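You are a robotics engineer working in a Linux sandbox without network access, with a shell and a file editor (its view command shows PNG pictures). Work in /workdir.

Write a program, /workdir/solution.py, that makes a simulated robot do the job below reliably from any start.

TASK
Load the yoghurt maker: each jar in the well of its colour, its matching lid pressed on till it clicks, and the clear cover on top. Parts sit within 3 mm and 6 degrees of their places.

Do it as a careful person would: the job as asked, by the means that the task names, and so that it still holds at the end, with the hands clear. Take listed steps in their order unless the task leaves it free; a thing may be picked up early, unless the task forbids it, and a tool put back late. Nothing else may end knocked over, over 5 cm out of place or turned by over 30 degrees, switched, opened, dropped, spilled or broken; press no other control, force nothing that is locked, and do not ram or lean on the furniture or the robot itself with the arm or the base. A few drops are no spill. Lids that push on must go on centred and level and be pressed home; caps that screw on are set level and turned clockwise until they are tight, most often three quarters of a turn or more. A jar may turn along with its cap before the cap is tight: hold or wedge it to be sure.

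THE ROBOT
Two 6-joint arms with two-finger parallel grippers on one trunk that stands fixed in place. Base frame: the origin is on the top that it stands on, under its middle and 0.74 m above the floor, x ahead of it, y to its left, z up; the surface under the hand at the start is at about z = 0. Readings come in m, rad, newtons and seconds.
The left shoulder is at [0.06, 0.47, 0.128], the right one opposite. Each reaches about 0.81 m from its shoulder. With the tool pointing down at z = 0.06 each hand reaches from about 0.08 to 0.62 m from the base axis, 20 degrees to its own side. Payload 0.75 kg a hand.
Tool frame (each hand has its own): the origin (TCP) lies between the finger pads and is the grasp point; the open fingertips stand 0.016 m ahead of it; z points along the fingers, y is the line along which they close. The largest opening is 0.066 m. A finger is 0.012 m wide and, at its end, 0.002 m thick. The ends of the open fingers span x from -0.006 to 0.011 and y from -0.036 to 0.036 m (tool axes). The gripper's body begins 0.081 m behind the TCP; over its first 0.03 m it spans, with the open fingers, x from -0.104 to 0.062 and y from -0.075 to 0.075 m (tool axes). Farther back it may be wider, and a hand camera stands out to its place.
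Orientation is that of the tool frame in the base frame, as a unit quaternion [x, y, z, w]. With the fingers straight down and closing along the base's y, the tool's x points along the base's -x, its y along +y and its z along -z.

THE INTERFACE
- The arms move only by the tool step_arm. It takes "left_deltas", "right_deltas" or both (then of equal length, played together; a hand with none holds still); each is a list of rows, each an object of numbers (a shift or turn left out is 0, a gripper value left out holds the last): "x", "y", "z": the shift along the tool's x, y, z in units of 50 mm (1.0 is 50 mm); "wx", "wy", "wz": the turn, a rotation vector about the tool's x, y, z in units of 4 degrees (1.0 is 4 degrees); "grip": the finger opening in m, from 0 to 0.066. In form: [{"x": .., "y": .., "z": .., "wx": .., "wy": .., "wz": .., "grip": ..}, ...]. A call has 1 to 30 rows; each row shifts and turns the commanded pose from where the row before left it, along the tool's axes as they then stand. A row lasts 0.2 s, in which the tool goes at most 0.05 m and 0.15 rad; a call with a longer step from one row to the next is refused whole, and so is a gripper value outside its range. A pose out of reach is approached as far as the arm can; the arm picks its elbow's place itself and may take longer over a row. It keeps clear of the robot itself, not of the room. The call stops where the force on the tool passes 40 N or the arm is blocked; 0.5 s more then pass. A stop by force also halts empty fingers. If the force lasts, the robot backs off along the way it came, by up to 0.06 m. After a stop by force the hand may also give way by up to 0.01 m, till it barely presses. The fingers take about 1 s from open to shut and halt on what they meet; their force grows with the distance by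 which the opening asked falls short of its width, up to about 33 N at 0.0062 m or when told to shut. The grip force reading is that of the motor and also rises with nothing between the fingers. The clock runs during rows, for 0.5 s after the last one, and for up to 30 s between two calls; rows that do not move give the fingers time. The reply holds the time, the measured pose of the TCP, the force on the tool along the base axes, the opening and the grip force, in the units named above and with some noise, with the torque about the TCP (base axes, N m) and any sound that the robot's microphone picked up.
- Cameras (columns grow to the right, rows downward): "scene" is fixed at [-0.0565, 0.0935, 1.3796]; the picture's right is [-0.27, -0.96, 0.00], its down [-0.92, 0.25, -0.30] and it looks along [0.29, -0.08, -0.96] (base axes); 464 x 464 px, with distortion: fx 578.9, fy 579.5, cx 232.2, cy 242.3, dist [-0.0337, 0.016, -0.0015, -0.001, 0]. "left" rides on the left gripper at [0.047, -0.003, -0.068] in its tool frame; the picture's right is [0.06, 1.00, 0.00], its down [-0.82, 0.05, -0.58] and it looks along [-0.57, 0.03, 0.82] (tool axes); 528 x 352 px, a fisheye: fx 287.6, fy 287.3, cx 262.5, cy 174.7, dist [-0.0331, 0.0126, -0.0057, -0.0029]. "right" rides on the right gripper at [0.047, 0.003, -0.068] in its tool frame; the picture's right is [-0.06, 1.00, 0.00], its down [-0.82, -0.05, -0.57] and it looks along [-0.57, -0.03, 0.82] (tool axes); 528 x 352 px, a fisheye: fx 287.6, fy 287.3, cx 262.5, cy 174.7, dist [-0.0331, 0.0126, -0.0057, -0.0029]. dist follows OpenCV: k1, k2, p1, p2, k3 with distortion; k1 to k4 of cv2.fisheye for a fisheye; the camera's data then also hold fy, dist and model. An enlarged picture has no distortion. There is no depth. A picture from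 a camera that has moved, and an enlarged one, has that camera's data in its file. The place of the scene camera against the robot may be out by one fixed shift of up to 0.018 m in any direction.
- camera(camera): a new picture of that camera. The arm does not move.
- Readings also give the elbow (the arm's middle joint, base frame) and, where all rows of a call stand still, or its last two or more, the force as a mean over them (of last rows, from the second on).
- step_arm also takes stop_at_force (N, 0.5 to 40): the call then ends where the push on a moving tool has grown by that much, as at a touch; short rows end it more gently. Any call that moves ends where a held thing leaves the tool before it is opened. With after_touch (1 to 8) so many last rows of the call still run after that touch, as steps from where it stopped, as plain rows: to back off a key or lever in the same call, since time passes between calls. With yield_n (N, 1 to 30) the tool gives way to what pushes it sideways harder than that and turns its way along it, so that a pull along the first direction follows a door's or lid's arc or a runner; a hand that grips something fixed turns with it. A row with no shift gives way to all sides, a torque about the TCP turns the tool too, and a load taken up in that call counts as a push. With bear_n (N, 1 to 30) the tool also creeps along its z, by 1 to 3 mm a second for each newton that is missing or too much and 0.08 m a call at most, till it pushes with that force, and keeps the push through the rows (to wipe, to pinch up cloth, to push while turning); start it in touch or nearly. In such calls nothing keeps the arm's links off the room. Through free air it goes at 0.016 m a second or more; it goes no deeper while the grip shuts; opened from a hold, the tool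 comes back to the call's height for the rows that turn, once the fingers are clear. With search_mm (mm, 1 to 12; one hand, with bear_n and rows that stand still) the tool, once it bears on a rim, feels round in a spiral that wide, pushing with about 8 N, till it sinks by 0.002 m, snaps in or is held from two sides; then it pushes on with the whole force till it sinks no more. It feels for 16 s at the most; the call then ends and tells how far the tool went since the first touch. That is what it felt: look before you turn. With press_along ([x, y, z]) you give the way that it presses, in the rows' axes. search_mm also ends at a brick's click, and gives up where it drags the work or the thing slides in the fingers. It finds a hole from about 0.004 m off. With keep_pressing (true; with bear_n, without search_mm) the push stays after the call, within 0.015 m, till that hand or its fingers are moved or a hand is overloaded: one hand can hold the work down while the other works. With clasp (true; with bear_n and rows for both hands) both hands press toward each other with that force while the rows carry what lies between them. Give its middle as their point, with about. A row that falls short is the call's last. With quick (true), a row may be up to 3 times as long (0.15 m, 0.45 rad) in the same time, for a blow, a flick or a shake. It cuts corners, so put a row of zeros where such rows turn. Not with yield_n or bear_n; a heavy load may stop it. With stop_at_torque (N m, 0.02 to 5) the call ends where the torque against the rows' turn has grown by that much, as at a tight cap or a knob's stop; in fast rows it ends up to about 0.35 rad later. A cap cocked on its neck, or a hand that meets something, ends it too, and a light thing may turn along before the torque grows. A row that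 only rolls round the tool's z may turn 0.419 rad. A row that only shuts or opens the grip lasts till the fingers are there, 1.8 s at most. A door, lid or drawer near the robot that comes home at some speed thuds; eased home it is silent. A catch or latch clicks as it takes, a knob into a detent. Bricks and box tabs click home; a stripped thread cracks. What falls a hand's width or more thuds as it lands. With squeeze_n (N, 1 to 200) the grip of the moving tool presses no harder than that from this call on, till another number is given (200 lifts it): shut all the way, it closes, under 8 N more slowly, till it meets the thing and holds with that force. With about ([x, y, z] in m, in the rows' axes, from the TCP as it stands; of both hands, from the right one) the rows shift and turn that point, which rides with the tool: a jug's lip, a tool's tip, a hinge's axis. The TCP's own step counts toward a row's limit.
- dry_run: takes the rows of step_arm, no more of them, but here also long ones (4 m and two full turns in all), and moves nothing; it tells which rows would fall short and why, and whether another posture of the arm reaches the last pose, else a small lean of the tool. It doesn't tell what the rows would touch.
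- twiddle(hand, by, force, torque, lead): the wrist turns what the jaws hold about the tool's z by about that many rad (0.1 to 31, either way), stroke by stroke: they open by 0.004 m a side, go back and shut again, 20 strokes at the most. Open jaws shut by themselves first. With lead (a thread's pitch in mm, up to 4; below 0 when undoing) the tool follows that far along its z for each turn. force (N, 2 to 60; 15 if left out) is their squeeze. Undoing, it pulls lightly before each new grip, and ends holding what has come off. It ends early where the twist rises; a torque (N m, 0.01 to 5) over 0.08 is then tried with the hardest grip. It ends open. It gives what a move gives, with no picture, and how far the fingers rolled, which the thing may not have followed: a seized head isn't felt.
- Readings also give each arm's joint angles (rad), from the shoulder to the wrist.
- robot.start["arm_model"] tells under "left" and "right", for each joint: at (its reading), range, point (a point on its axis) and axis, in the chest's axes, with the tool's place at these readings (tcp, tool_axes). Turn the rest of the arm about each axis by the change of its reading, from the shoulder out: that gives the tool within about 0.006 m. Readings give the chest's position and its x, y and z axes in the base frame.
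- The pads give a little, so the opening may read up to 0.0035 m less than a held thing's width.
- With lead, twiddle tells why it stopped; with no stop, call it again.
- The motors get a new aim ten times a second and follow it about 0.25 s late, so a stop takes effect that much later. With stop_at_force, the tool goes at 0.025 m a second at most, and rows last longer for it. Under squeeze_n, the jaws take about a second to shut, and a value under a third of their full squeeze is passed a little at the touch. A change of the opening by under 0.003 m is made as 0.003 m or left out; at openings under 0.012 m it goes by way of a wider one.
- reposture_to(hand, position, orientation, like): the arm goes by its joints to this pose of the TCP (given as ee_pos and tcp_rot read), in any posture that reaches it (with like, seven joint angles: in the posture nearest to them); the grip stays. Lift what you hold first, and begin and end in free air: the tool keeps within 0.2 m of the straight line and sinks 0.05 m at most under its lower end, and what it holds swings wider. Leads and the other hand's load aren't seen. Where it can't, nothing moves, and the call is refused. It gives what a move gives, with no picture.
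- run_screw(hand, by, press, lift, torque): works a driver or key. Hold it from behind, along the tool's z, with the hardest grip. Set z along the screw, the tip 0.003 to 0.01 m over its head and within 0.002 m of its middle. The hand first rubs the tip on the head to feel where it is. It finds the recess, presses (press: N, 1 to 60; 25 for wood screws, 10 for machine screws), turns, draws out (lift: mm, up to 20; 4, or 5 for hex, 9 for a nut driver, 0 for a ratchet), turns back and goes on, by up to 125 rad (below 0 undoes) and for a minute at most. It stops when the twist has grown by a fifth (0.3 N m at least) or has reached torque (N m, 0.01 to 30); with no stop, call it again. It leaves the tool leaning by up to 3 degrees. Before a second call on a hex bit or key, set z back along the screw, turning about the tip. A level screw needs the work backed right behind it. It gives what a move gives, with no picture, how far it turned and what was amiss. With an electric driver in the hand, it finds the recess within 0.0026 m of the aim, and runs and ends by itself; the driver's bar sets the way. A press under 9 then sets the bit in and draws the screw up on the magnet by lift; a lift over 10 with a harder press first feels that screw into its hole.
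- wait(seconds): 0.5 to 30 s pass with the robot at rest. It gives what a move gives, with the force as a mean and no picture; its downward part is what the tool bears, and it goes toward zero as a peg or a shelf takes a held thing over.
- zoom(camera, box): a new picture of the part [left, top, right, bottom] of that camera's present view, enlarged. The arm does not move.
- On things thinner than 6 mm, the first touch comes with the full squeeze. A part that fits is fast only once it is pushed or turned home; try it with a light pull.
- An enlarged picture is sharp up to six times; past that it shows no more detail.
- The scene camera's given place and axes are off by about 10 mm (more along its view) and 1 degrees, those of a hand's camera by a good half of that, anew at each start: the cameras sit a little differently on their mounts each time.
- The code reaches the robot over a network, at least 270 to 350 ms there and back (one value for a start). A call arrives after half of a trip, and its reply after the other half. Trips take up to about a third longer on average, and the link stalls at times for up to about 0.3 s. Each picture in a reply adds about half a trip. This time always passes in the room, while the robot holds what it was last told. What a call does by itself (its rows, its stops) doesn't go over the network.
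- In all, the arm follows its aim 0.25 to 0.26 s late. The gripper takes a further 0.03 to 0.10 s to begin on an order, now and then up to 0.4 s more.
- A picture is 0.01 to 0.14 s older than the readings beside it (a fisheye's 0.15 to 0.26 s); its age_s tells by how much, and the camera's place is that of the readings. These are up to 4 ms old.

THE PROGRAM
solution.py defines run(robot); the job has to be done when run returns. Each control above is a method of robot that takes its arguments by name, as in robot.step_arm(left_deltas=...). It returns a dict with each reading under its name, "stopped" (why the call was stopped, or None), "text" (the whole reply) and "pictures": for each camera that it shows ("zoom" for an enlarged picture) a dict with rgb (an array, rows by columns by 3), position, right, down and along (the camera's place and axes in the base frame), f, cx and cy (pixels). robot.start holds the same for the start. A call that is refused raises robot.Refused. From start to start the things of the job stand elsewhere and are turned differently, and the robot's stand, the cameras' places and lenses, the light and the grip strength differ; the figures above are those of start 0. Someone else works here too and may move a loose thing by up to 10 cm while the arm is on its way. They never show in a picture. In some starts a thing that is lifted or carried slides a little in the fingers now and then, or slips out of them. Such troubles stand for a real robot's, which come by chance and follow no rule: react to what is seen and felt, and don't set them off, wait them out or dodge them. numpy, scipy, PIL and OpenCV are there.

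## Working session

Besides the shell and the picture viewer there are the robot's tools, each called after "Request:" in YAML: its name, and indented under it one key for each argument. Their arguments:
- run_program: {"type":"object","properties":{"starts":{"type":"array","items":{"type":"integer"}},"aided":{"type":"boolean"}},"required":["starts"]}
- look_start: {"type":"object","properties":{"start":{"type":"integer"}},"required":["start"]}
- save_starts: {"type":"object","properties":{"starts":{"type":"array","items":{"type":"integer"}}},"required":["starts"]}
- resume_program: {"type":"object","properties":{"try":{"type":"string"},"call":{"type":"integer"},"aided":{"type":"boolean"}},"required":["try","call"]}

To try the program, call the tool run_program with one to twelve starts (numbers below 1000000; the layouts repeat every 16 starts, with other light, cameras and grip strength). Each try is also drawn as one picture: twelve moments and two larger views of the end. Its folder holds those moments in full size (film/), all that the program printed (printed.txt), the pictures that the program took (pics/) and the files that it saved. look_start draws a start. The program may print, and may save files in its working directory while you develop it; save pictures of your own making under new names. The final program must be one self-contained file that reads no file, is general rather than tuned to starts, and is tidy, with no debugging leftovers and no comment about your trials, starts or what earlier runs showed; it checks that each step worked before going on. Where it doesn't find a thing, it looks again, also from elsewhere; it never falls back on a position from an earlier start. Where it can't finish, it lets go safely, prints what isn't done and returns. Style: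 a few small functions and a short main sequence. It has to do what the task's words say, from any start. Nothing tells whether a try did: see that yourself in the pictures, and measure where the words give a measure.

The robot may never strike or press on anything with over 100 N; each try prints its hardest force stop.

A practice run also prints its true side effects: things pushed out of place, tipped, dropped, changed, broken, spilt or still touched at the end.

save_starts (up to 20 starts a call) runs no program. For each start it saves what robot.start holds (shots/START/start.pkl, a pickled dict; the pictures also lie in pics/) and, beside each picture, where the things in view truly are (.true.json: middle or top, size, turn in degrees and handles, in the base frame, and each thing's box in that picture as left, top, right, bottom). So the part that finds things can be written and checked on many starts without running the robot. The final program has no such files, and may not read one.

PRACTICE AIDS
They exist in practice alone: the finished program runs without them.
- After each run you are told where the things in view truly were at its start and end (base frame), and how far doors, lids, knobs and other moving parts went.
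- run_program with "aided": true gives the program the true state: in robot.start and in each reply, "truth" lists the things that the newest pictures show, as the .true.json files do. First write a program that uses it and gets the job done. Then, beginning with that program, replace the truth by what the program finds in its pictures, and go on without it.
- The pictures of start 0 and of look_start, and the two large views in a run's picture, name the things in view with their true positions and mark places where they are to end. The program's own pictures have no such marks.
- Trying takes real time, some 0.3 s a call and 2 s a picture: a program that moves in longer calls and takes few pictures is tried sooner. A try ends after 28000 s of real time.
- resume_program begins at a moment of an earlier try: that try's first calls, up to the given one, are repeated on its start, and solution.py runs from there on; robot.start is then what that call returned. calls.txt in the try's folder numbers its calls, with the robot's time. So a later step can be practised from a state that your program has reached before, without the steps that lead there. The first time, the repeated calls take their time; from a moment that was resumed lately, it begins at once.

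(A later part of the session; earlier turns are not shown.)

View /workdir/pics/all_scene.png

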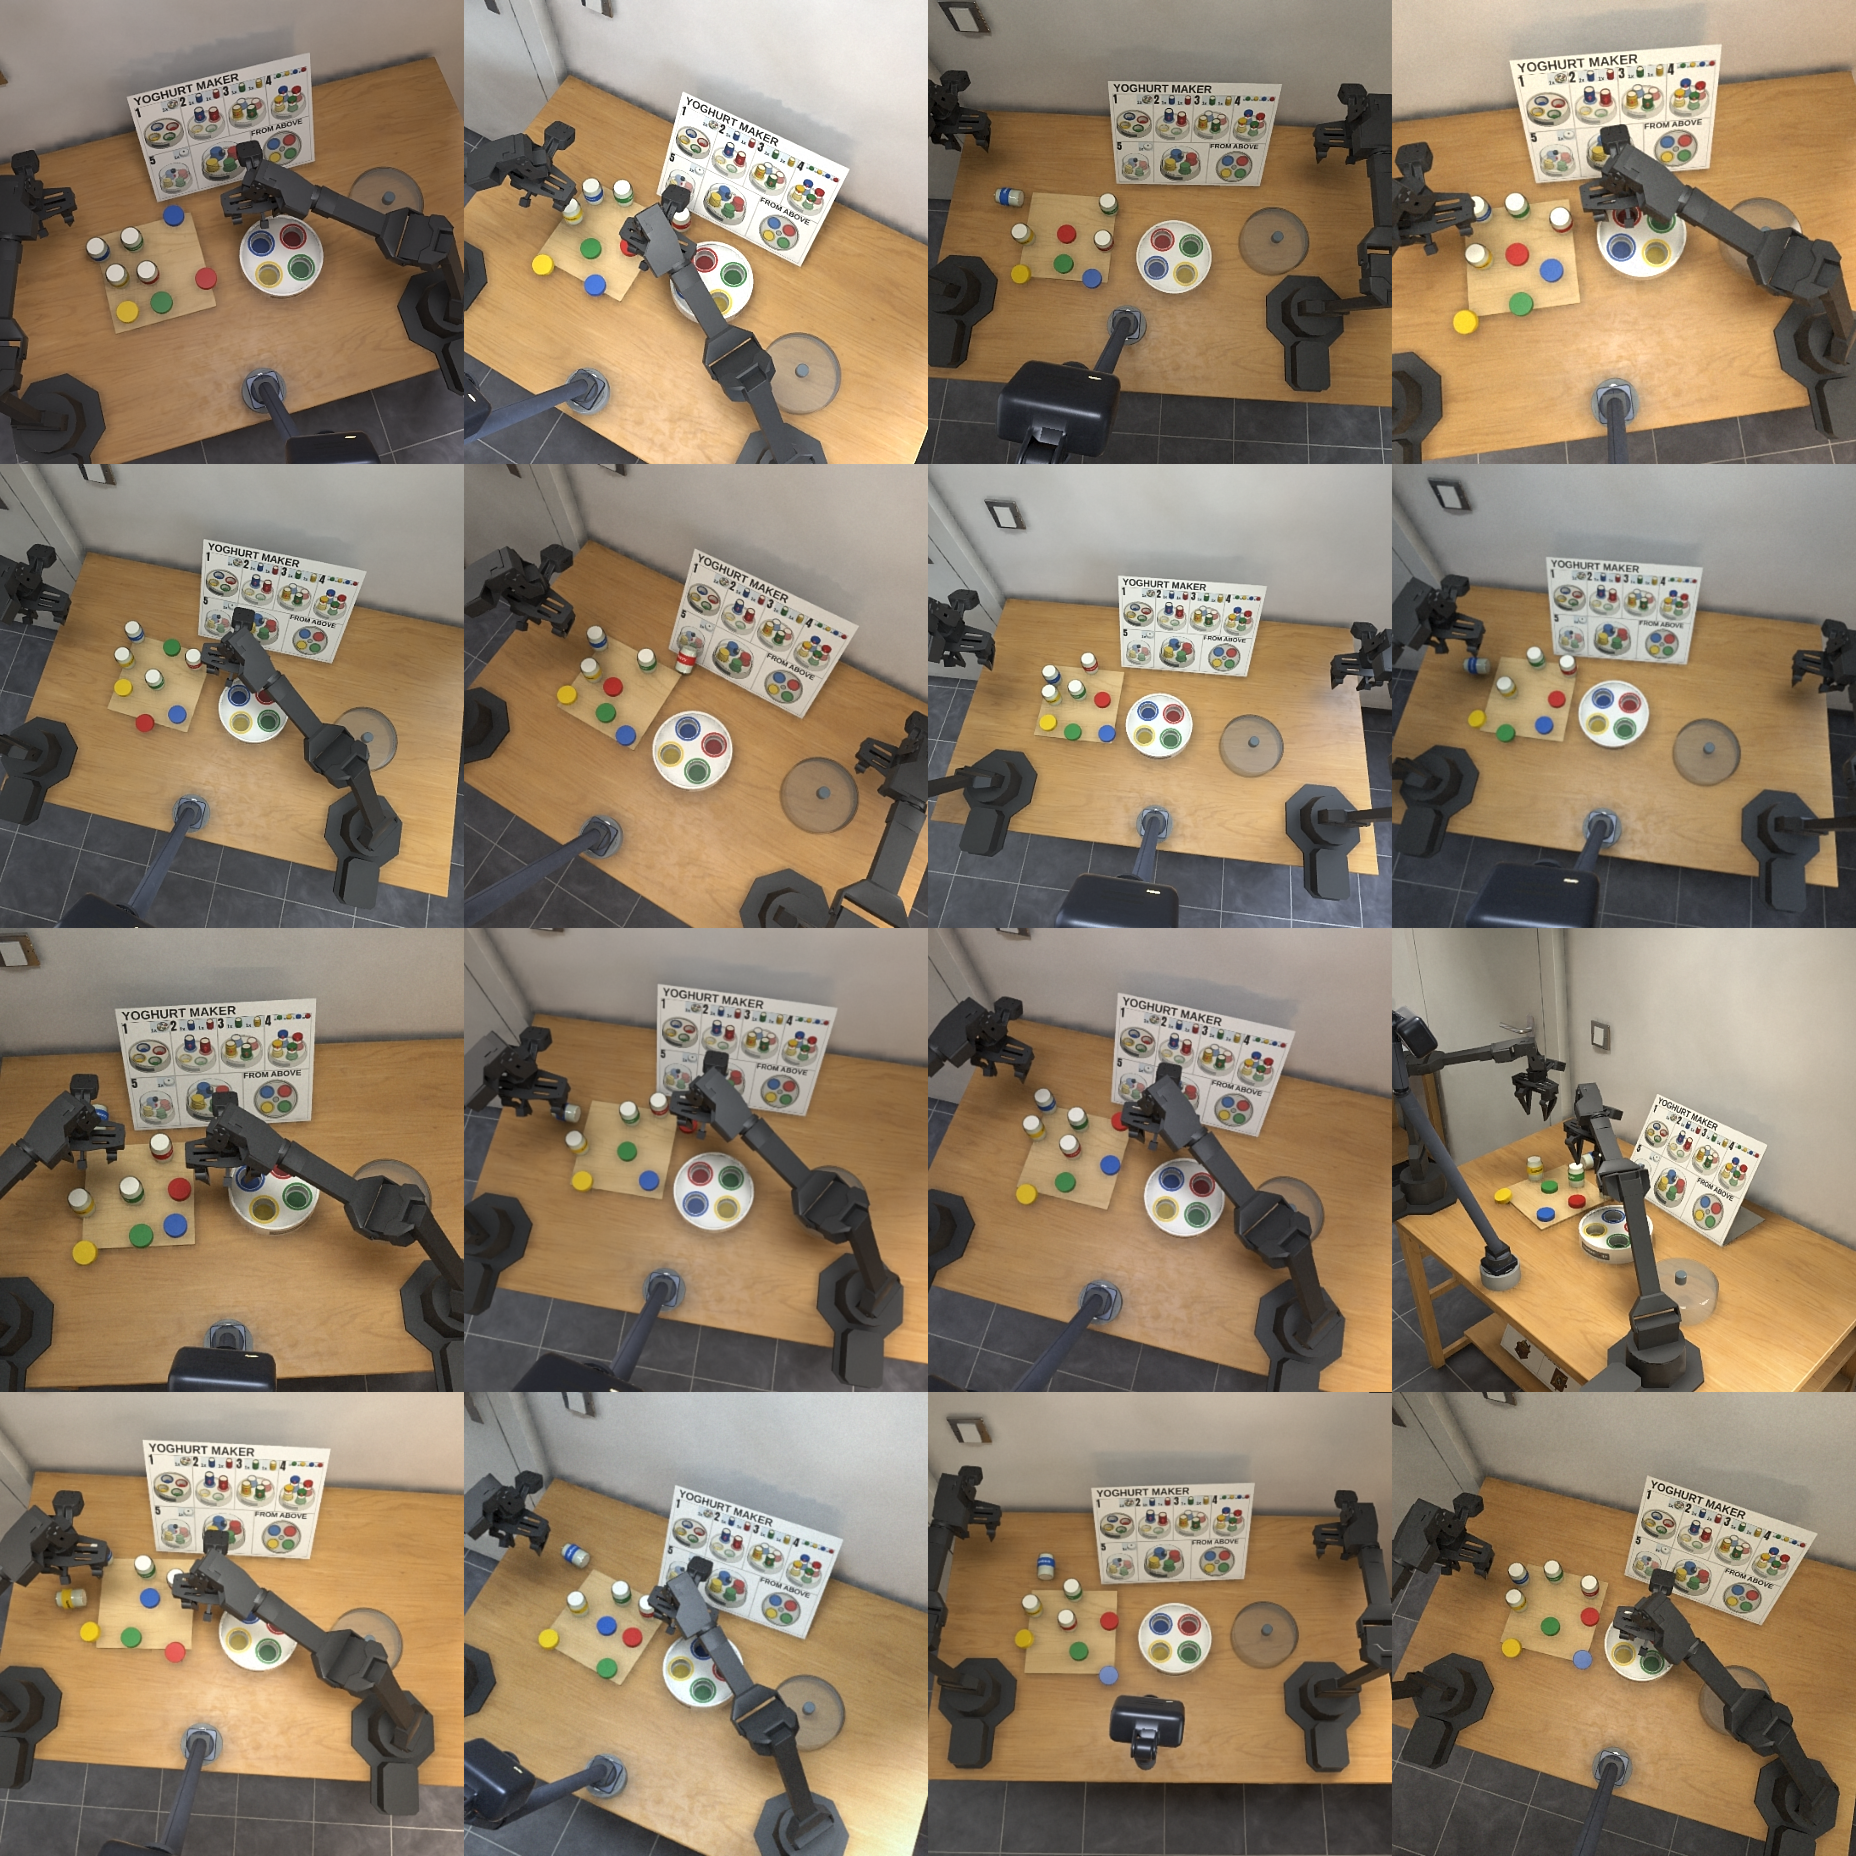

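View /workdir/pics/s0.png

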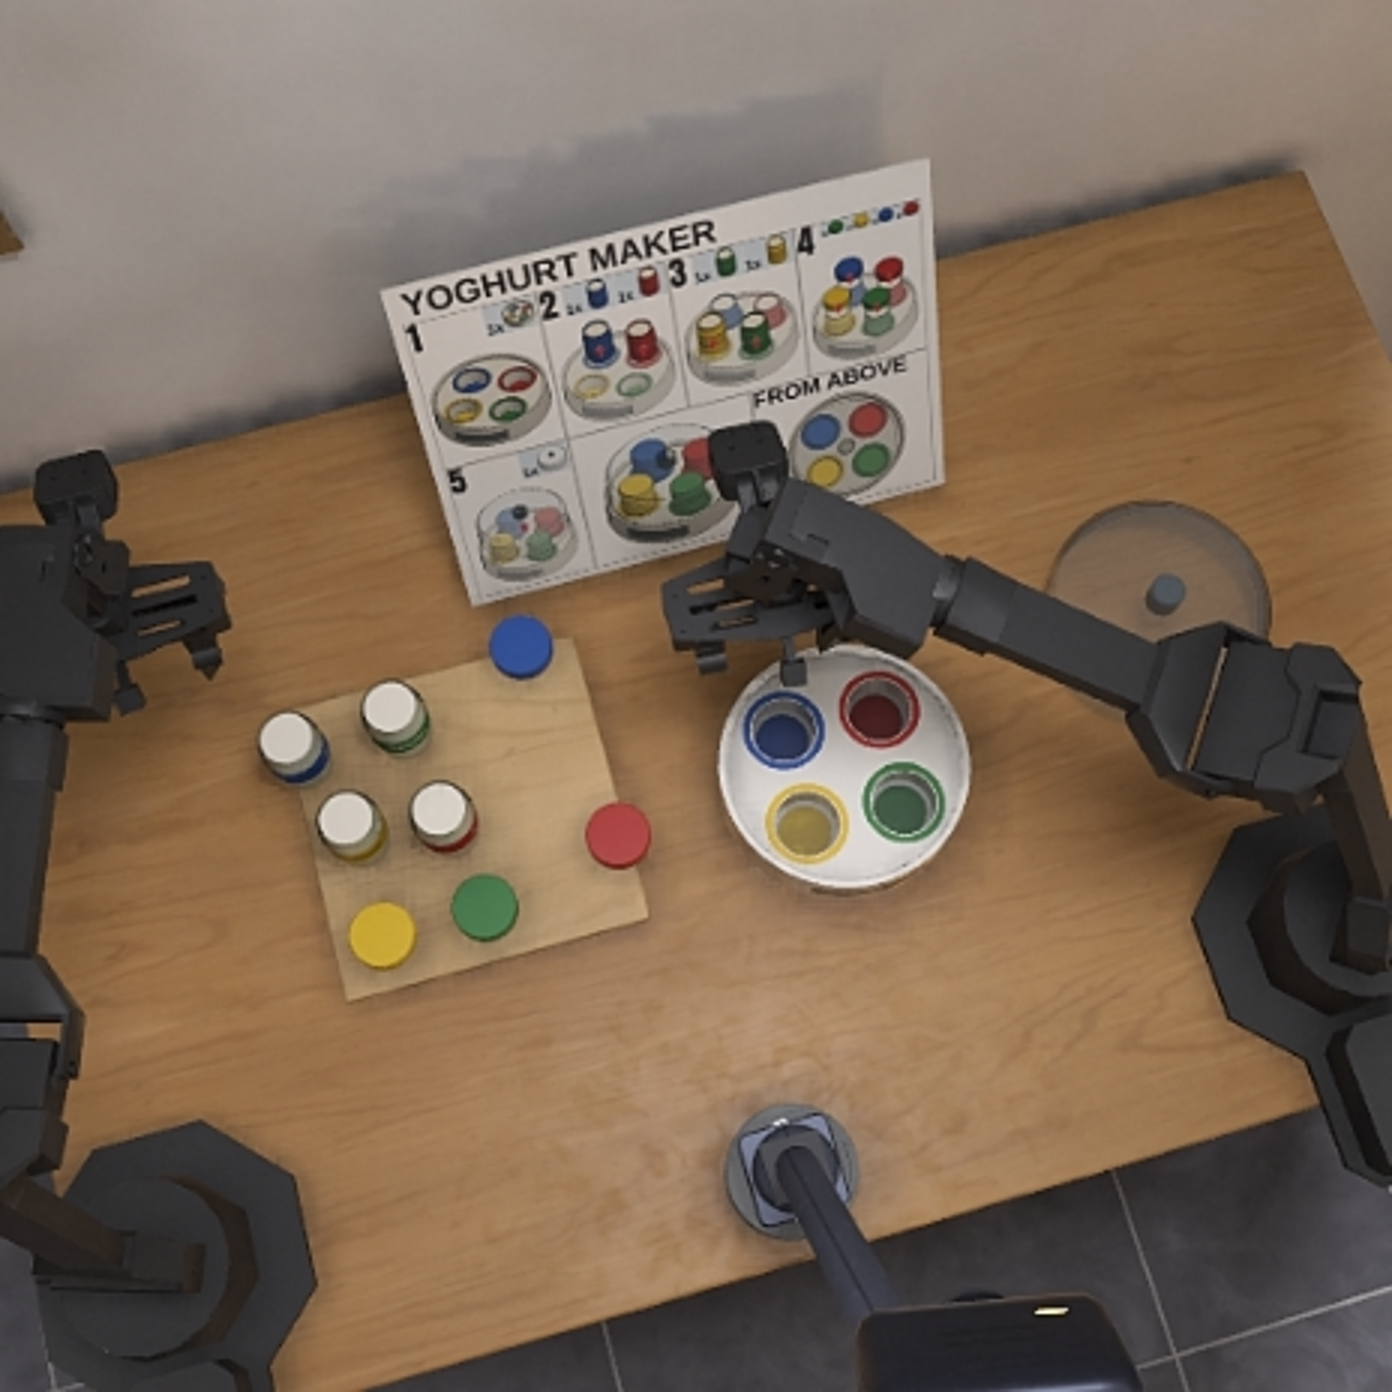

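```bash
cd /workdir; python3 -c "
import json,pickle
for i in range(16):
    T={}
    for c in ['scene','left','right']:
        for t in json.load(open(f'shots/{i}/pics/000_{c}.true.json'))['things']: T[t['name']]=t
    d=pickle.load(open(f'shots/{i}/start.pkl','rb'))
    s=d['pictures']['scene']
    print('---',i,'cam',s['position'],s['along'],s['f'],'L',d['left_ee_pos'],'R',d['right_ee_pos'])
    for n,t in sorted(T.items()):
        if 'switch' in n: continue
        print('  ',n[:14].ljust(14),t['centre'],t['size'] if i<3 or t['tilt'] else '',int(t['yaw']),t['tilt'],t['foot_top_z'], {k:v for k,v in t.items() if k not in ('name','centre','size','yaw','tilt','foot_top_z','box')} or '')
"
```

```text
--- 0 cam [-0.0565  0.0935  1.3796] [ 0.2855 -0.0789 -0.9551] 578.9 L [0.4411, 0.3455, 0.2249] R [0.3441, -0.0786, 0.2242]
   apple yoghurt  [0.424, 0.205, 0.046] [0.05, 0.05, 0.072] -81 0 [0.01, 0.082] 
   blue jar lid   [0.467, 0.094, 0.018] [0.052, 0.052, 0.016] -58 0 [0.01, 0.026] 
   blueberry yogh [0.421, 0.289, 0.046] [0.05, 0.05, 0.072] 14 0 [0.01, 0.082] 
   cherry yoghurt [0.333, 0.187, 0.046] [0.05, 0.05, 0.072] -177 0 [0.01, 0.082] 
   clear cover    [0.35, -0.419, 0.041] [0.184, 0.184, 0.082] -4 0 [0.0, 0.082] 
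   green jar lid  [0.262, 0.175, 0.018] [0.052, 0.052, 0.016] 90 0 [0.01, 0.026] 
   lemon yoghurt  [0.345, 0.258, 0.046] [0.05, 0.05, 0.072] -90 0 [0.01, 0.082] 
   red jar lid    [0.29, 0.058, 0.018] [0.052, 0.052, 0.016] -100 0 [0.01, 0.026] 
   yellow jar lid [0.262, 0.258, 0.018] [0.052, 0.052, 0.016] 90 0 [0.01, 0.026] 
   yoghurt board  [0.345, 0.175, 0.005] [0.25, 0.25, 0.01] -90 0 [0.0, 0.01] 
   yoghurt leafle [0.615, -0.085, 0.133] [0.42, 0.193, 0.265] -90 0 [0.0, 0.265] 
   yoghurt maker  [0.29, -0.129, 0.025] [0.2, 0.2, 0.05] -93 0 [0.0, 0.05] 
--- 1 cam [-0.0483 -0.3081  1.3541] [ 0.3243  0.1881 -0.9271] 577.7 L [0.2766, 0.2207, 0.312] R [0.2863, -0.0399, 0.2575]
   apple yoghurt  [0.462, 0.187, 0.046] [0.05, 0.05, 0.072] -167 0 [0.01, 0.082] 
   blue jar lid   [0.224, 0.124, 0.018] [0.052, 0.052, 0.016] 8 0 [0.01, 0.026] 
   blueberry yogh [0.428, 0.258, 0.046] [0.05, 0.05, 0.072] -90 0 [0.01, 0.082] 
   cherry yoghurt [0.475, 0.024, 0.036] [0.05, 0.05, 0.072] -168 0 [0.0, 0.072] 
   clear cover    [0.27, -0.405, 0.041] [0.184, 0.184, 0.082] -157 0 [0.0, 0.082] 
   green jar lid  [0.3, 0.186, 0.018] [0.052, 0.052, 0.016] -86 0 [0.01, 0.026] 
   lemon yoghurt  [0.355, 0.274, 0.046] [0.05, 0.05, 0.072] -77 0 [0.01, 0.082] 
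   red jar lid    [0.355, 0.103, 0.018] [0.052, 0.052, 0.016] -57 0 [0.01, 0.026] 
   yellow jar lid [0.206, 0.268, 0.015] [0.052, 0.052, 0.016] 20 15 [-0.002, 0.031] 
   yoghurt board  [0.345, 0.175, 0.005] [0.25, 0.25, 0.01] -90 0 [0.0, 0.01] 
   yoghurt leafle [0.615, -0.085, 0.133] [0.42, 0.193, 0.265] -90 0 [0.0, 0.265] 
   yoghurt maker  [0.366, -0.123, 0.025] [0.2, 0.2, 0.05] 1 0 [0.0, 0.05] 
--- 2 cam [-0.0678 -0.0943  1.0754] [ 0.2735  0.0202 -0.9617] 394.9 L [0.3742, 0.3789, 0.2479] R [0.3959, -0.4696, 0.2426]
   apple yoghurt  [0.322, 0.076, 0.046] [0.05, 0.05, 0.072] 139 0 [0.01, 0.082] 
   blue jar lid   [0.118, 0.106, 0.018] [0.052, 0.052, 0.016] 65 0 [0.01, 0.026] 
   blueberry yogh [0.337, 0.366, 0.025] [0.05, 0.05, 0.072] -5 90 [-0.01, 0.06] 
   cherry yoghurt [0.217, 0.079, 0.046] [0.05, 0.05, 0.072] 150 0 [0.01, 0.082] 
   clear cover    [0.249, -0.382, 0.041] [0.184, 0.184, 0.082] 165 0 [0.0, 0.082] 
   green jar lid  [0.154, 0.188, 0.018] [0.052, 0.052, 0.016] 89 0 [0.01, 0.026] 
   lemon yoghurt  [0.222, 0.301, 0.046] [0.05, 0.05, 0.072] 89 0 [0.01, 0.082] 
   red jar lid    [0.239, 0.19, 0.018] [0.052, 0.052, 0.016] -129 0 [0.01, 0.026] 
   yellow jar lid [0.119, 0.302, 0.015] [0.052, 0.052, 0.016] -154 17 [-0.003, 0.033] 
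   yoghurt board  [0.237, 0.186, 0.005] [0.25, 0.25, 0.01] -91 0 [0.0, 0.01] 
   yoghurt leafle [0.51, -0.138, 0.133] [0.42, 0.193, 0.265] -88 0 [0.0, 0.265] 
   yoghurt maker  [0.187, -0.111, 0.025] [0.2, 0.2, 0.05] -9 0 [0.0, 0.05] 
--- 3 cam [ 0.0684 -0.0304  1.0451] [ 0.2492 -0.0338 -0.9679] 468.5 L [0.3336, 0.2521, 0.2713] R [0.3469, -0.0642, 0.2244]
   apple yoghurt  [0.451, 0.165, 0.046]  17 0 [0.01, 0.082] 
   blue jar lid   [0.3, 0.106, 0.018]  -177 0 [0.01, 0.026] 
   blueberry yogh [0.455, 0.253, 0.046]  -63 0 [0.01, 0.082] 
   cherry yoghurt [0.404, 0.07, 0.046]  26 0 [0.01, 0.082] 
   clear cover    [0.309, -0.372, 0.041]  32 0 [0.0, 0.082] 
   green jar lid  [0.233, 0.18, 0.018]  -88 0 [0.01, 0.026] 
   lemon yoghurt  [0.345, 0.258, 0.046]  -90 0 [0.01, 0.082] 
   red jar lid    [0.347, 0.18, 0.018]  -2 0 [0.01, 0.026] 
   yellow jar lid [0.211, 0.306, 0.013] [0.052, 0.052, 0.016] 157 12 [-0.001, 0.028] 
   yoghurt board  [0.345, 0.175, 0.005]  -90 0 [0.0, 0.01] 
   yoghurt leafle [0.609, -0.088, 0.133]  -92 0 [0.0, 0.265] 
   yoghurt maker  [0.353, -0.105, 0.025]  -17 0 [0.0, 0.05] 
--- 4 cam [ 0.0654 -0.0943  1.115 ] [ 0.2387  0.0531 -0.9696] 389.6 L [0.3689, 0.4171, 0.2777] R [0.3507, -0.0417, 0.2266]
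   apple yoghurt  [0.339, 0.194, 0.046]  -162 0 [0.01, 0.082] 
   blue jar lid   [0.259, 0.109, 0.018]  86 0 [0.01, 0.026] 
   blueberry yogh [0.47, 0.293, 0.046]  178 0 [0.01, 0.082] 
   cherry yoghurt [0.424, 0.098, 0.046]  -94 0 [0.01, 0.082] 
   clear cover    [0.301, -0.423, 0.041]  -164 0 [0.0, 0.082] 
   green jar lid  [0.457, 0.179, 0.018]  139 0 [0.01, 0.026] 
   lemon yoghurt  [0.384, 0.298, 0.046]  6 0 [0.01, 0.082] 
   red jar lid    [0.214, 0.195, 0.016] [0.052, 0.052, 0.016] 35 18 [-0.003, 0.035] 
   yellow jar lid [0.302, 0.286, 0.018]  -77 0 [0.01, 0.026] 
   yoghurt board  [0.347, 0.186, 0.005]  -94 0 [0.0, 0.01] 
   yoghurt leafle [0.616, -0.096, 0.133]  -90 0 [0.0, 0.265] 
   yoghurt maker  [0.321, -0.103, 0.025]  -73 0 [0.0, 0.05] 
--- 5 cam [ 0.0691 -0.2089  1.0632] [ 0.2899  0.1645 -0.9428] 417.4 L [0.3177, 0.2729, 0.3119] R [0.3955, -0.4705, 0.2037]
   apple yoghurt  [0.443, 0.143, 0.046]  -96 0 [0.01, 0.082] 
   blue jar lid   [0.243, 0.087, 0.018]  31 0 [0.01, 0.026] 
   blueberry yogh [0.433, 0.299, 0.046]  -144 0 [0.01, 0.082] 
   cherry yoghurt [0.503, 0.055, 0.04] [0.05, 0.05, 0.072] 71 48 [-0.01, 0.09] 
   clear cover    [0.348, -0.413, 0.041]  41 0 [0.0, 0.082] 
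   green jar lid  [0.269, 0.167, 0.018]  -103 0 [0.01, 0.026] 
   lemon yoghurt  [0.345, 0.258, 0.046]  -90 0 [0.01, 0.082] 
   red jar lid    [0.341, 0.192, 0.018]  88 0 [0.01, 0.026] 
   yellow jar lid [0.259, 0.286, 0.018]  -10 0 [0.01, 0.026] 
   yoghurt board  [0.345, 0.175, 0.005]  -90 0 [0.0, 0.01] 
   yoghurt maker  [0.292, -0.085, 0.025]  -93 0 [0.0, 0.05] 
--- 6 cam [-0.0579 -0.0167  1.0298] [ 0.3585  0.0385 -0.9327] 343.3 L [0.2913, 0.4491, 0.3275] R [0.3957, -0.4714, 0.2036]
   apple yoghurt  [0.369, 0.29, 0.046]  75 0 [0.01, 0.082] 
   blue jar lid   [0.247, 0.178, 0.018]  -101 0 [0.01, 0.026] 
   blueberry yogh [0.411, 0.382, 0.046]  87 0 [0.01, 0.082] 
   cherry yoghurt [0.468, 0.27, 0.046]  130 0 [0.01, 0.082] 
   clear cover    [0.254, -0.258, 0.041]  -102 0 [0.0, 0.082] 
   green jar lid  [0.24, 0.284, 0.018]  -46 0 [0.01, 0.026] 
   lemon yoghurt  [0.344, 0.367, 0.046]  -90 0 [0.01, 0.082] 
   red jar lid    [0.357, 0.212, 0.018]  107 0 [0.01, 0.026] 
   yellow jar lid [0.261, 0.367, 0.018]  90 0 [0.01, 0.026] 
   yoghurt board  [0.344, 0.284, 0.005]  -90 0 [0.0, 0.01] 
   yoghurt maker  [0.286, 0.021, 0.025]  -90 0 [0.0, 0.05] 
--- 7 cam [-0.0502 -0.0599  1.0541] [ 0.3748  0.0514 -0.9257] 374.7 L [0.3239, 0.3611, 0.2997] R [0.3954, -0.471, 0.2033]
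   apple yoghurt  [0.458, 0.274, 0.046]  -5 0 [0.01, 0.082] 
   blue jar lid   [0.26, 0.212, 0.018]  153 0 [0.01, 0.026] 
   blueberry yogh [0.42, 0.458, 0.025] [0.05, 0.05, 0.072] -175 90 [-0.005, 0.054] 
   cherry yoghurt [0.444, 0.172, 0.046]  155 0 [0.01, 0.082] 
   clear cover    [0.239, -0.255, 0.041]  19 0 [0.0, 0.082] 
   green jar lid  [0.221, 0.317, 0.018]  -54 0 [0.01, 0.026] 
   lemon yoghurt  [0.35, 0.337, 0.046]  11 0 [0.01, 0.082] 
   red jar lid    [0.345, 0.192, 0.018]  90 0 [0.01, 0.026] 
   yellow jar lid [0.253, 0.412, 0.015] [0.052, 0.052, 0.016] 29 16 [-0.003, 0.032] 
   yoghurt board  [0.345, 0.275, 0.005]  -90 0 [0.0, 0.01] 
   yoghurt maker  [0.315, 0.016, 0.025]  -93 0 [0.0, 0.05] 
--- 8 cam [-0.1565 -0.0235  1.3054] [ 0.3797 -0.0179 -0.9249] 608.1 L [0.3357, 0.2484, 0.2256] R [0.2886, -0.0107, 0.2234]
   apple yoghurt  [0.336, 0.2, 0.046]  -139 0 [0.01, 0.082] 
   blue jar lid   [0.261, 0.107, 0.018]  90 0 [0.01, 0.026] 
   blueberry yogh [0.526, 0.291, 0.025] [0.05, 0.05, 0.072] -94 90 [-0.008, 0.058] 
   cherry yoghurt [0.437, 0.135, 0.046]  170 0 [0.01, 0.082] 
   clear cover    [0.294, -0.361, 0.041]  -92 0 [0.0, 0.082] 
   green jar lid  [0.241, 0.182, 0.018]  -162 0 [0.01, 0.026] 
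   lemon yoghurt  [0.313, 0.31, 0.046]  65 0 [0.01, 0.082] 
   red jar lid    [0.346, 0.098, 0.018]  79 0 [0.01, 0.026] 
   yellow jar lid [0.209, 0.305, 0.014] [0.052, 0.052, 0.016] -93 14 [-0.002, 0.03] 
   yoghurt board  [0.344, 0.191, 0.005]  -90 0 [0.0, 0.01] 
   yoghurt leafle [0.606, -0.003, 0.133]  -89 0 [0.0, 0.265] 
   yoghurt maker  [0.333, -0.112, 0.025]  -70 0 [0.0, 0.05] 
--- 9 cam [-0.0119 -0.104   1.0488] [ 0.3032  0.0526 -0.9515] 414.5 L [0.3049, 0.2857, 0.2837] R [0.349, -0.0526, 0.2244]
   apple yoghurt  [0.428, 0.175, 0.046]  -90 0 [0.01, 0.082] 
   blue jar lid   [0.262, 0.092, 0.018]  90 0 [0.01, 0.026] 
   blueberry yogh [0.415, 0.356, 0.025] [0.05, 0.05, 0.072] -4 90 [0.0, 0.05] 
   cherry yoghurt [0.465, 0.102, 0.046]  130 0 [0.01, 0.082] 
   clear cover    [0.276, -0.371, 0.041]  43 0 [0.0, 0.082] 
   green jar lid  [0.332, 0.166, 0.018]  -16 0 [0.01, 0.026] 
   lemon yoghurt  [0.324, 0.293, 0.046]  3 0 [0.01, 0.082] 
   red jar lid    [0.441, 0.021, 0.008]  -77 0 [0.0, 0.016] 
   yellow jar lid [0.232, 0.263, 0.018]  -9 0 [0.01, 0.026] 
   yoghurt board  [0.345, 0.175, 0.005]  -90 0 [0.0, 0.01] 
   yoghurt leafle [0.615, -0.085, 0.133]  -90 0 [0.0, 0.265] 
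   yoghurt maker  [0.256, -0.078, 0.025]  1 0 [0.0, 0.05] 
--- 10 cam [ 0.0156 -0.1309  1.0164] [ 0.3298  0.081  -0.9406] 408.2 L [0.4243, 0.3177, 0.2251] R [0.3491, -0.0543, 0.2241]
   apple yoghurt  [0.429, 0.188, 0.046]  -130 0 [0.01, 0.082] 
   blue jar lid   [0.336, 0.075, 0.018]  -10 0 [0.01, 0.026] 
   blueberry yogh [0.46, 0.291, 0.046]  -162 0 [0.01, 0.082] 
   cherry yoghurt [0.349, 0.183, 0.046]  158 0 [0.01, 0.082] 
   clear cover    [0.314, -0.388, 0.041]  -169 0 [0.0, 0.082] 
   green jar lid  [0.262, 0.175, 0.018]  90 0 [0.01, 0.026] 
   lemon yoghurt  [0.378, 0.293, 0.046]  -142 0 [0.01, 0.082] 
   red jar lid    [0.465, 0.083, 0.018]  56 0 [0.01, 0.026] 
   yellow jar lid [0.208, 0.262, 0.015] [0.052, 0.052, 0.016] 9 16 [-0.001, 0.031] 
   yoghurt board  [0.345, 0.175, 0.005]  -90 0 [0.0, 0.01] 
   yoghurt leafle [0.617, -0.082, 0.133]  -91 0 [0.0, 0.265] 
   yoghurt maker  [0.293, -0.133, 0.025]  -87 0 [0.0, 0.05] 
--- 11 cam [-0.6358 -1.0521  1.0652] [ 0.6013  0.5926 -0.536 ] 615.5 L [0.3384, 0.245, 0.2655] R [0.2887, -0.0127, 0.2234]
   apple yoghurt  [0.416, 0.175, 0.046]  -97 0 [0.01, 0.082] 
   blue jar lid   [0.241, 0.113, 0.018]  83 0 [0.01, 0.026] 
   blueberry yogh [0.536, 0.234, 0.025] [0.05, 0.05, 0.072] -102 90 [-0.005, 0.054] 
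   cherry yoghurt [0.439, 0.064, 0.046]  -153 0 [0.01, 0.082] 
   clear cover    [0.258, -0.373, 0.041]  -64 0 [0.0, 0.082] 
   green jar lid  [0.34, 0.215, 0.018]  134 0 [0.01, 0.026] 
   lemon yoghurt  [0.35, 0.296, 0.046]  159 0 [0.01, 0.082] 
   red jar lid    [0.348, 0.097, 0.018]  -109 0 [0.01, 0.026] 
   yellow jar lid [0.213, 0.279, 0.016] [0.052, 0.052, 0.016] 105 19 [-0.003, 0.035] 
   yoghurt board  [0.334, 0.185, 0.005]  -97 0 [0.0, 0.01] 
   yoghurt leafle [0.603, -0.126, 0.133]  -95 0 [0.0, 0.265] 
   yoghurt maker  [0.312, -0.101, 0.025]  -83 0 [0.0, 0.05] 
--- 12 cam [ 0.0304 -0.0806  1.0912] [ 0.2279  0.0134 -0.9736] 424.4 L [0.3313, 0.2549, 0.2641] R [0.2887, -0.0135, 0.2234]
   apple yoghurt  [0.436, 0.182, 0.046]  -87 0 [0.01, 0.082] 
   blue jar lid   [0.363, 0.167, 0.018]  12 0 [0.01, 0.026] 
   blueberry yogh [0.468, 0.302, 0.046]  19 0 [0.01, 0.082] 
   cherry yoghurt [0.404, 0.095, 0.046]  -104 0 [0.01, 0.082] 
   clear cover    [0.27, -0.392, 0.041]  53 0 [0.0, 0.082] 
   green jar lid  [0.254, 0.204, 0.018]  26 0 [0.01, 0.026] 
   lemon yoghurt  [0.347, 0.372, 0.025] [0.05, 0.05, 0.072] 8 90 [-0.005, 0.054] 
   red jar lid    [0.224, 0.087, 0.016] [0.052, 0.052, 0.016] 87 18 [-0.001, 0.032] 
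   yellow jar lid [0.262, 0.313, 0.014] [0.052, 0.052, 0.016] 174 15 [-0.001, 0.03] 
   yoghurt board  [0.353, 0.178, 0.005]  -87 0 [0.0, 0.01] 
   yoghurt leafle [0.6, -0.042, 0.133]  -90 0 [0.0, 0.265] 
   yoghurt maker  [0.285, -0.122, 0.025]  -107 0 [0.0, 0.05] 
--- 13 cam [-0.1089 -0.283   1.3658] [ 0.375   0.169  -0.9115] 568.3 L [0.3596, 0.339, 0.2956] R [0.3481, -0.0583, 0.2242]
   apple yoghurt  [0.44, 0.172, 0.046]  -97 0 [0.01, 0.082] 
   blue jar lid   [0.351, 0.175, 0.018]  -87 0 [0.01, 0.026] 
   blueberry yogh [0.506, 0.35, 0.025] [0.05, 0.05, 0.072] 170 90 [-0.002, 0.052] 
   cherry yoghurt [0.43, 0.089, 0.046]  -97 0 [0.01, 0.082] 
   clear cover    [0.331, -0.382, 0.041]  27 0 [0.0, 0.082] 
   green jar lid  [0.245, 0.121, 0.018]  -103 0 [0.01, 0.026] 
   lemon yoghurt  [0.367, 0.264, 0.046]  -97 0 [0.01, 0.082] 
   red jar lid    [0.348, 0.099, 0.018]  83 0 [0.01, 0.026] 
   yellow jar lid [0.257, 0.296, 0.018]  49 0 [0.01, 0.026] 
   yoghurt board  [0.357, 0.181, 0.005]  -97 0 [0.0, 0.01] 
   yoghurt leafle [0.616, -0.103, 0.133]  -88 0 [0.0, 0.265] 
   yoghurt maker  [0.333, -0.108, 0.025]  -112 0 [0.0, 0.05] 
--- 14 cam [-0.2206 -0.0196  1.3723] [ 0.3383  0.0057 -0.941 ] 520.8 L [0.4029, 0.4297, 0.2643] R [0.3953, -0.47, 0.2037]
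   apple yoghurt  [0.353, 0.223, 0.046]  57 0 [0.01, 0.082] 
   blue jar lid   [0.115, 0.115, 0.015] [0.052, 0.052, 0.016] 165 16 [-0.003, 0.032] 
   blueberry yogh [0.437, 0.31, 0.025] [0.05, 0.05, 0.072] -87 90 [-0.003, 0.053] 
   cherry yoghurt [0.261, 0.232, 0.046]  -163 0 [0.01, 0.082] 
   clear cover    [0.233, -0.315, 0.041]  175 0 [0.0, 0.082] 
   green jar lid  [0.182, 0.2, 0.018]  109 0 [0.01, 0.026] 
   lemon yoghurt  [0.304, 0.333, 0.046]  98 0 [0.01, 0.082] 
   red jar lid    [0.272, 0.119, 0.018]  26 0 [0.01, 0.026] 
   yellow jar lid [0.217, 0.355, 0.017] [0.052, 0.052, 0.016] -124 21 [-0.004, 0.037] 
   yoghurt board  [0.245, 0.225, 0.005]  -90 0 [0.0, 0.01] 
   yoghurt leafle [0.499, -0.056, 0.133]  -87 0 [0.0, 0.265] 
   yoghurt maker  [0.217, -0.065, 0.025]  -91 0 [0.0, 0.05] 
--- 15 cam [ 0.0569 -0.0043  1.0146] [ 0.2709  0.0816 -0.9591] 385.2 L [0.3274, 0.4223, 0.2581] R [0.2891, 0.0007, 0.2238]
   apple yoghurt  [0.456, 0.311, 0.046]  -79 0 [0.01, 0.082] 
   blue jar lid   [0.245, 0.16, 0.016] [0.052, 0.052, 0.016] -12 18 [-0.003, 0.034] 
   blueberry yogh [0.421, 0.403, 0.046]  -34 0 [0.01, 0.082] 
   cherry yoghurt [0.442, 0.199, 0.046]  -88 0 [0.01, 0.082] 
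   clear cover    [0.248, -0.26, 0.041]  42 0 [0.0, 0.082] 
   green jar lid  [0.308, 0.274, 0.018]  111 0 [0.01, 0.026] 
   lemon yoghurt  [0.346, 0.381, 0.046]  -169 0 [0.01, 0.082] 
   red jar lid    [0.366, 0.177, 0.018]  37 0 [0.01, 0.026] 
   yellow jar lid [0.221, 0.357, 0.016] [0.052, 0.052, 0.016] -68 18 [-0.002, 0.034] 
   yoghurt board  [0.356, 0.279, 0.005]  -88 0 [0.0, 0.01] 
   yoghurt leafle [0.599, -0.095, 0.133]  -95 0 [0.0, 0.265] 
   yoghurt maker  [0.325, 0.015, 0.025]  -90 0 [0.0, 0.05] 
```

```bash
mkdir -p /workdir/dev && cd /workdir && cat > dev/base.py <<'EOF'
import numpy as np, pickle
from scipy.spatial.transform import Rotation as Rot
DOWN = np.diag([-1.,1,-1])
LOG=[]
def strip(r):
    d={k:v for k,v in r.items()}
    return d
def pose(r,h): return np.array(r[h+'_ee_pos']), Rot.from_quat(r[h+'_tcp_rot']).as_matrix()
def rows(p0,R0,p1,R1,step=0.03,turn=0.12,grip=None):
    w=Rot.from_matrix(R0.T@R1).as_rotvec()
    n=int(max(1,np.ceil(np.linalg.norm(p1-p0)/step),np.ceil(np.linalg.norm(w)/turn)))
    out=[];R=R0
    for i in range(n):
        d=R.T@(p1-p0)/n/0.05; a=np.degrees(w/n)/4
        row=dict(x=d[0],y=d[1],z=d[2],wx=a[0],wy=a[1],wz=a[2])
        row={k:float(v) for k,v in row.items()}
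        if grip is not None: row['grip']=grip
        out.append(row); R=R@Rot.from_rotvec(w/n).as_matrix()
    return out
def show(tag,r,h):
    p,R=pose(r,h)
    print(tag,'t=%.1f'%r['clock'],p.round(4),np.degrees(Rot.from_matrix(R@DOWN.T).as_rotvec()).round(2),'F',r[h+'_force'],'w',r[h+'_grip_width'],r['stopped'],list(r.get('pictures',{})))
EOF
cat > dev/e1.py <<'EOF'
def run(robot):
    r=robot.start
    print(r.keys())
    cmd={h:pose(r,h) for h in ('left','right')}
    def go(h,p,R=DOWN,**k):
        rs=rows(*cmd[h],np.array(p),R)
        r=robot.step_arm(**{h+'_deltas':rs},**k)
        cmd[h]=(np.array(p),R)
        show('go %s %s'%(h,p),r,h); LOG.append(r)
        return r
    r=go('right',[0.35,-0.45,0.28]); print(r['text'])
    r=robot.step_arm(right_deltas=[{}]*3); show('still',r,'right')
    r=robot.step_arm(right_deltas=[{}]*3); show('still',r,'right')
    r=robot.zoom(camera='scene',box=[230,205,335,310]); print(r['text']); print({k:(v if k!='rgb' else v.shape) for k,v in r['pictures']['zoom'].items()})
    r=robot.zoom(camera='scene',box=[80,195,230,345])
    r=robot.zoom(camera='scene',box=[120,45,320,205])
    r=go('left',[0.35,0.2,0.2])
    r=robot.camera(camera='left')
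    r=go('left',[0.3,0.0,0.2])
    r=go('left',[0.3,-0.12,0.2])
    r=robot.camera(camera='left')
    r=go('left',[0.3,-0.12,0.13])
    r=robot.camera(camera='left')
    r=robot.zoom(camera='left',box=[132,0,396,176]); print({k:(v if k!='rgb' else v.shape) for k,v in r['pictures']['zoom'].items()})
    r=go('left',[0.3,-0.12,0.2])
    r=go('left',[0.3,0.3,0.25])
    r=go('right',[0.35,-0.42,0.15])
    r=robot.camera(camera='right')
    r=go('right',[0.35,-0.42,0.25])
    pickle.dump(LOG,open('log.pkl','wb'))
EOF
cat dev/base.py dev/e1.py > solution.py
```

```text
(no output)
```

Request:
run_program:
  starts: [0]
  aided: true

```text
start 0: the program ran to its end; ended at 26 s after 19 calls; force stops 0; side effects: none; picture: runs/003_start0/film.png
truly, at the start (base frame, m): yoghurt maker middle [0.29, -0.129, 0.025], turned -93.0 degrees; cherry yoghurt jar middle [0.333, 0.187, 0.046], turned -177.0 degrees; blueberry yoghurt jar middle [0.421, 0.289, 0.046], turned 14.0 degrees; lemon yoghurt jar middle [0.345, 0.258, 0.046], turned -90.0 degrees; apple yoghurt jar middle [0.424, 0.205, 0.046], turned -81.0 degrees; clear cover middle [0.35, -0.419, 0.041], turned -4.0 degrees; red jar lid middle [0.29, 0.058, 0.018], turned -100.0 degrees; blue jar lid middle [0.467, 0.094, 0.018], turned -58.0 degrees; yellow jar lid middle [0.262, 0.258, 0.018], turned 90.0 degrees; green jar lid middle [0.262, 0.175, 0.018], turned 90.0 degrees; yoghurt board middle [0.345, 0.175, 0.005], turned -90.0 degrees; yoghurt leaflet middle [0.615, -0.085, 0.133], turned -90.0 degrees; light switch rocker middle [0.735, 0.4, 0.353], turned to -7.0 degrees (shut -7.0, open 7.0)
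truly, at the end (base frame, m): yoghurt maker middle [0.29, -0.129, 0.025], turned -93.0 degrees; cherry yoghurt jar middle [0.333, 0.187, 0.046], turned -177.0 degrees; blueberry yoghurt jar middle [0.421, 0.289, 0.046], turned 14.0 degrees; lemon yoghurt jar middle [0.345, 0.258, 0.046], turned -90.0 degrees; apple yoghurt jar middle [0.424, 0.205, 0.046], turned -81.0 degrees; clear cover middle [0.35, -0.419, 0.041], turned -4.0 degrees; red jar lid middle [0.29, 0.058, 0.018], turned -100.0 degrees; blue jar lid middle [0.467, 0.094, 0.018], turned -58.0 degrees; yellow jar lid middle [0.262, 0.258, 0.018], turned 90.0 degrees; green jar lid middle [0.262, 0.175, 0.018], turned 90.0 degrees; yoghurt board middle [0.345, 0.175, 0.005], turned -90.0 degrees; light switch rocker middle [0.735, 0.4, 0.353], turned to -7.0 degrees (shut -7.0, open 7.0)
truly, parts that move: light switch rocker turns from -7 (shut) to 7 (open) degrees: -7 at the start, -7 to -7 on the way, -7 at the end
.3499 -0.4513  0.2745] [ 0.57  0.46 -0.23] F [4.3, 0.3, 0.4] w 0.066 None []
clock: 3.3
left_ee_pos: [0.4412, 0.3454, 0.2249]
left_tcp_rot: [0.001, 1.0, 0.002, -0.007]
left_force: [0.4, -0.1, -0.5]
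left_torque: [-0.1, -0.04, 0.01]
left_grip_width: 0.066
left_finger_force: 0.0
left_joint angles: [0.316, 0.152, 0.0, 1.389, 0.0, 1.616, 0.312]
left_elbow: [0.159, 0.438, 0.416]
right_ee_pos: [0.3499, -0.4513, 0.2745]
right_tcp_rot: [0.002, 1.0, 0.005, -0.004]
right_force: [4.3, 0.3, 0.4]
right_torque: [-0.06, -0.18, -0.02]
right_grip_width: 0.066
right_finger_force: 0.0
right_joint angles: [0.056, -0.213, 0.0, 1.648, 0.01, 1.716, 0.061]
right_elbow: [0.0551, -0.47, 0.434]
right joints allow a turn about the tool's z of: [2.967, -2.967]
chest position: [-0.0002, -0.0002, 0.1281]
chest axes: [[1.0, 0.0, 0.0], [0.0, 1.0, 0.0], [0.0, 0.0, 1.0]]
still t=4.7 [ 0.3497 -0.4513  0.2747] [ 0.57  0.46 -0.11] F [5.4, 0.8, 0.4] w 0.066 None []
still t=6.1 [ 0.3496 -0.4513  0.2748] [ 0.57  0.46 -0.11] F [4.1, 0.4, 0.0] w 0.066 None []
4.41 times; it has an f, cx and cy of its own
{'position': array([-0.0565,  0.0935,  1.3796]), 'right': array([-0.2663, -0.9639,  0.    ]), 'down': array([-0.9206,  0.2544, -0.2962]), 'along': array([ 0.2855, -0.0789, -0.9551]), 'f': 2552.6, 'cx': 9.7, 'cy': 164.6, 'age_s': 0.037, 'rgb': (464, 464, 3)}
go left [0.35, 0.2, 0.2] t=9.6 [0.3503 0.2002 0.2021] [ 0.11 -0.11 -0.11] F [-1.8, 1.5, 1.0] w 0.066 None []
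go left [0.3, 0.0, 0.2] t=12.4 [ 0.2993 -0.0006  0.1977] [ 0.57 -0.46 -0.23] F [-7.0, 14.0, -6.9] w 0.066 None []
go left [0.3, -0.12, 0.2] t=13.4 [ 0.3014 -0.0138  0.1989] [ 0.46 -0.57  0.  ] F [-3.4, 6.4, -1.7] w 0.066 None []
go left [0.3, -0.12, 0.13] t=15.3 [ 0.3018 -0.0137  0.1158] [1.83 0.11 0.  ] F [9.2, -19.0, 2.5] w 0.066 None []
{'position': array([ 0.2544, -0.019 ,  0.1854]), 'right': array([-0.0598,  0.9977,  0.0328]), 'down': array([0.8169, 0.03  , 0.576 ]), 'along': array([ 0.5737,  0.0613, -0.8168]), 'f': 447.3, 'cx': 260.1, 'cy': 437.9, 'age_s': 0.169, 'rgb': (528, 528, 3)}
go left [0.3, -0.12, 0.2] t=17.9 [ 0.3015 -0.0143  0.1977] [ 0.57 -0.46  0.34] F [-3.9, 8.2, -2.4] w 0.066 None []
go left [0.3, 0.3, 0.25] t=21.8 [0.3018 0.405  0.2497] [ 0.   -0.46  0.23] F [5.0, -1.7, 3.9] w 0.066 None []
go right [0.35, -0.42, 0.15] t=23.7 [ 0.3477 -0.4212  0.1538] [ 0.8  -0.46  0.  ] F [-0.2, -0.1, 3.3] w 0.066 None []
go right [0.35, -0.42, 0.25] t=25.9 [ 0.3484 -0.4208  0.2444] [0.57 0.8  0.11] F [1.3, 0.1, -4.3] w 0.066 None []
```

```bash
cd /workdir; ls runs/003_start0 runs/003_start0/pics; head -c 1500 runs/003_start0/printed.txt; cat runs/003_start0/calls.txt | cut -c1-200
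cat > dev/mont.py <<'EOF'
import sys
from PIL import Image, ImageDraw
def mont(files,out,cols=3,scale=1.0):
    ims=[Image.open(f).convert('RGB') for f in files]
    if scale!=1: ims=[i.resize((int(i.width*scale),int(i.height*scale)),Image.BICUBIC) for i in ims]
    w=max(i.width for i in ims);h=max(i.height for i in ims)
    W=Image.new('RGB',(w*min(cols,len(ims)),h*((len(ims)+cols-1)//cols)))
    for k,i in enumerate(ims):
        ImageDraw.Draw(i).text((3,3),'/'.join(files[k].split('/')[-3::2]),fill=(255,0,255))
        W.paste(i,((k%cols)*w,(k//cols)*h))
    W.save(out)
if __name__=='__main__':
    mont(sys.argv[4:],'/workdir/pics/'+sys.argv[1]+'.png',int(sys.argv[2]),float(sys.argv[3]))
EOF
python3 dev/mont.py m 3 1.3 $(ls runs/003_start0/pics/*.png | grep -v 000_)
```

```text
runs/003_start0:
calls.txt
film
film.png
log.pkl
pics
printed.txt
solution.py

runs/003_start0/pics:
000_left.json
000_left.png
000_right.json
000_right.png
000_scene.json
000_scene.png
005_zoom.json
005_zoom.png
006_zoom.json
006_zoom.png
007_zoom.json
007_zoom.png
009_left.json
009_left.png
013_left.json
013_left.png
015_left.json
015_left.png
016_zoom.json
016_zoom.png
022_right.json
022_right.png
dict_keys(['stopped', 'text', 'clock', 'left_ee_pos', 'left_tcp_rot', 'left_force', 'left_torque', 'left_grip_width', 'left_finger_force', 'left_joint angles', 'left_elbow', 'right_ee_pos', 'right_tcp_rot', 'right_force', 'right_torque', 'right_grip_width', 'right_finger_force', 'right_joint angles', 'right_elbow', 'chest position', 'chest axes', 'truth', 'pictures', 'arm_model'])
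go right [0.35, -0.45, 0.28] t=3.3 [ 0.3499 -0.4513  0.2745] [ 0.57  0.46 -0.23] F [4.3, 0.3, 0.4] w 0.066 None []
clock: 3.3
left_ee_pos: [0.4412, 0.3454, 0.2249]
left_tcp_rot: [0.001, 1.0, 0.002, -0.007]
left_force: [0.4, -0.1, -0.5]
left_torque: [-0.1, -0.04, 0.01]
left_grip_width: 0.066
left_finger_force: 0.0
left_joint angles: [0.316, 0.152, 0.0, 1.389, 0.0, 1.616, 0.312]
left_elbow: [0.159, 0.438, 0.416]
right_ee_pos: [0.3499, -0.4513, 0.2745]
right_tcp_rot: [0.002, 1.0, 0.005, -0.004]
right_force: [4.3, 0.3, 0.4]
right_torque: [-0.06, -0.18, -0.02]
right_grip_width: 0.066
right_finger_force: 0.0
right_joint angles: [0.056, -0.213, 0.0, 1.648, 0.01, 1.716, 0.061]
right_elbow: [0.0551, -0.47, 0.434]
right joints allow a turn about the tool's z of: [2.967, -2.967]
chest position: [-0.0002, -0.0002, 0.1281]
chest axes: [[1.0, 0.0, 0.0], [0.0, 1.0, 0.0], [0.0, 0.0, 1.0]]
still t=4.7 [ 0.3497 -0.4513  0.2747] [ 0.57  0.46 -0.11] F [5.4, 0.8, 0.4] w 0.066 None []
still t=6.1 [ 0.3496 -0.4513  0.2748] [ 0.57  0.46 -0.11] F [4.1, 0.4, 0.0] w 0.066 None []
4.41 times; it has an f, cx and cy of its own
1 3.3 s step_arm
2 4.7 s step_arm
3 6.1 s step_arm
4 6.4 s zoom
5 6.9 s zoom
6 7.5 s zoom
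7 9.6 s step_arm
8 9.9 s camera
9 12.4 s step_arm
10 13.4 s step_arm
11 13.7 s camera
12 15.3 s step_arm
13 15.6 s camera
14 16.1 s zoom
15 17.9 s step_arm
16 21.8 s step_arm
17 23.7 s step_arm
18 24.1 s camera
19 25.9 s step_arm
```

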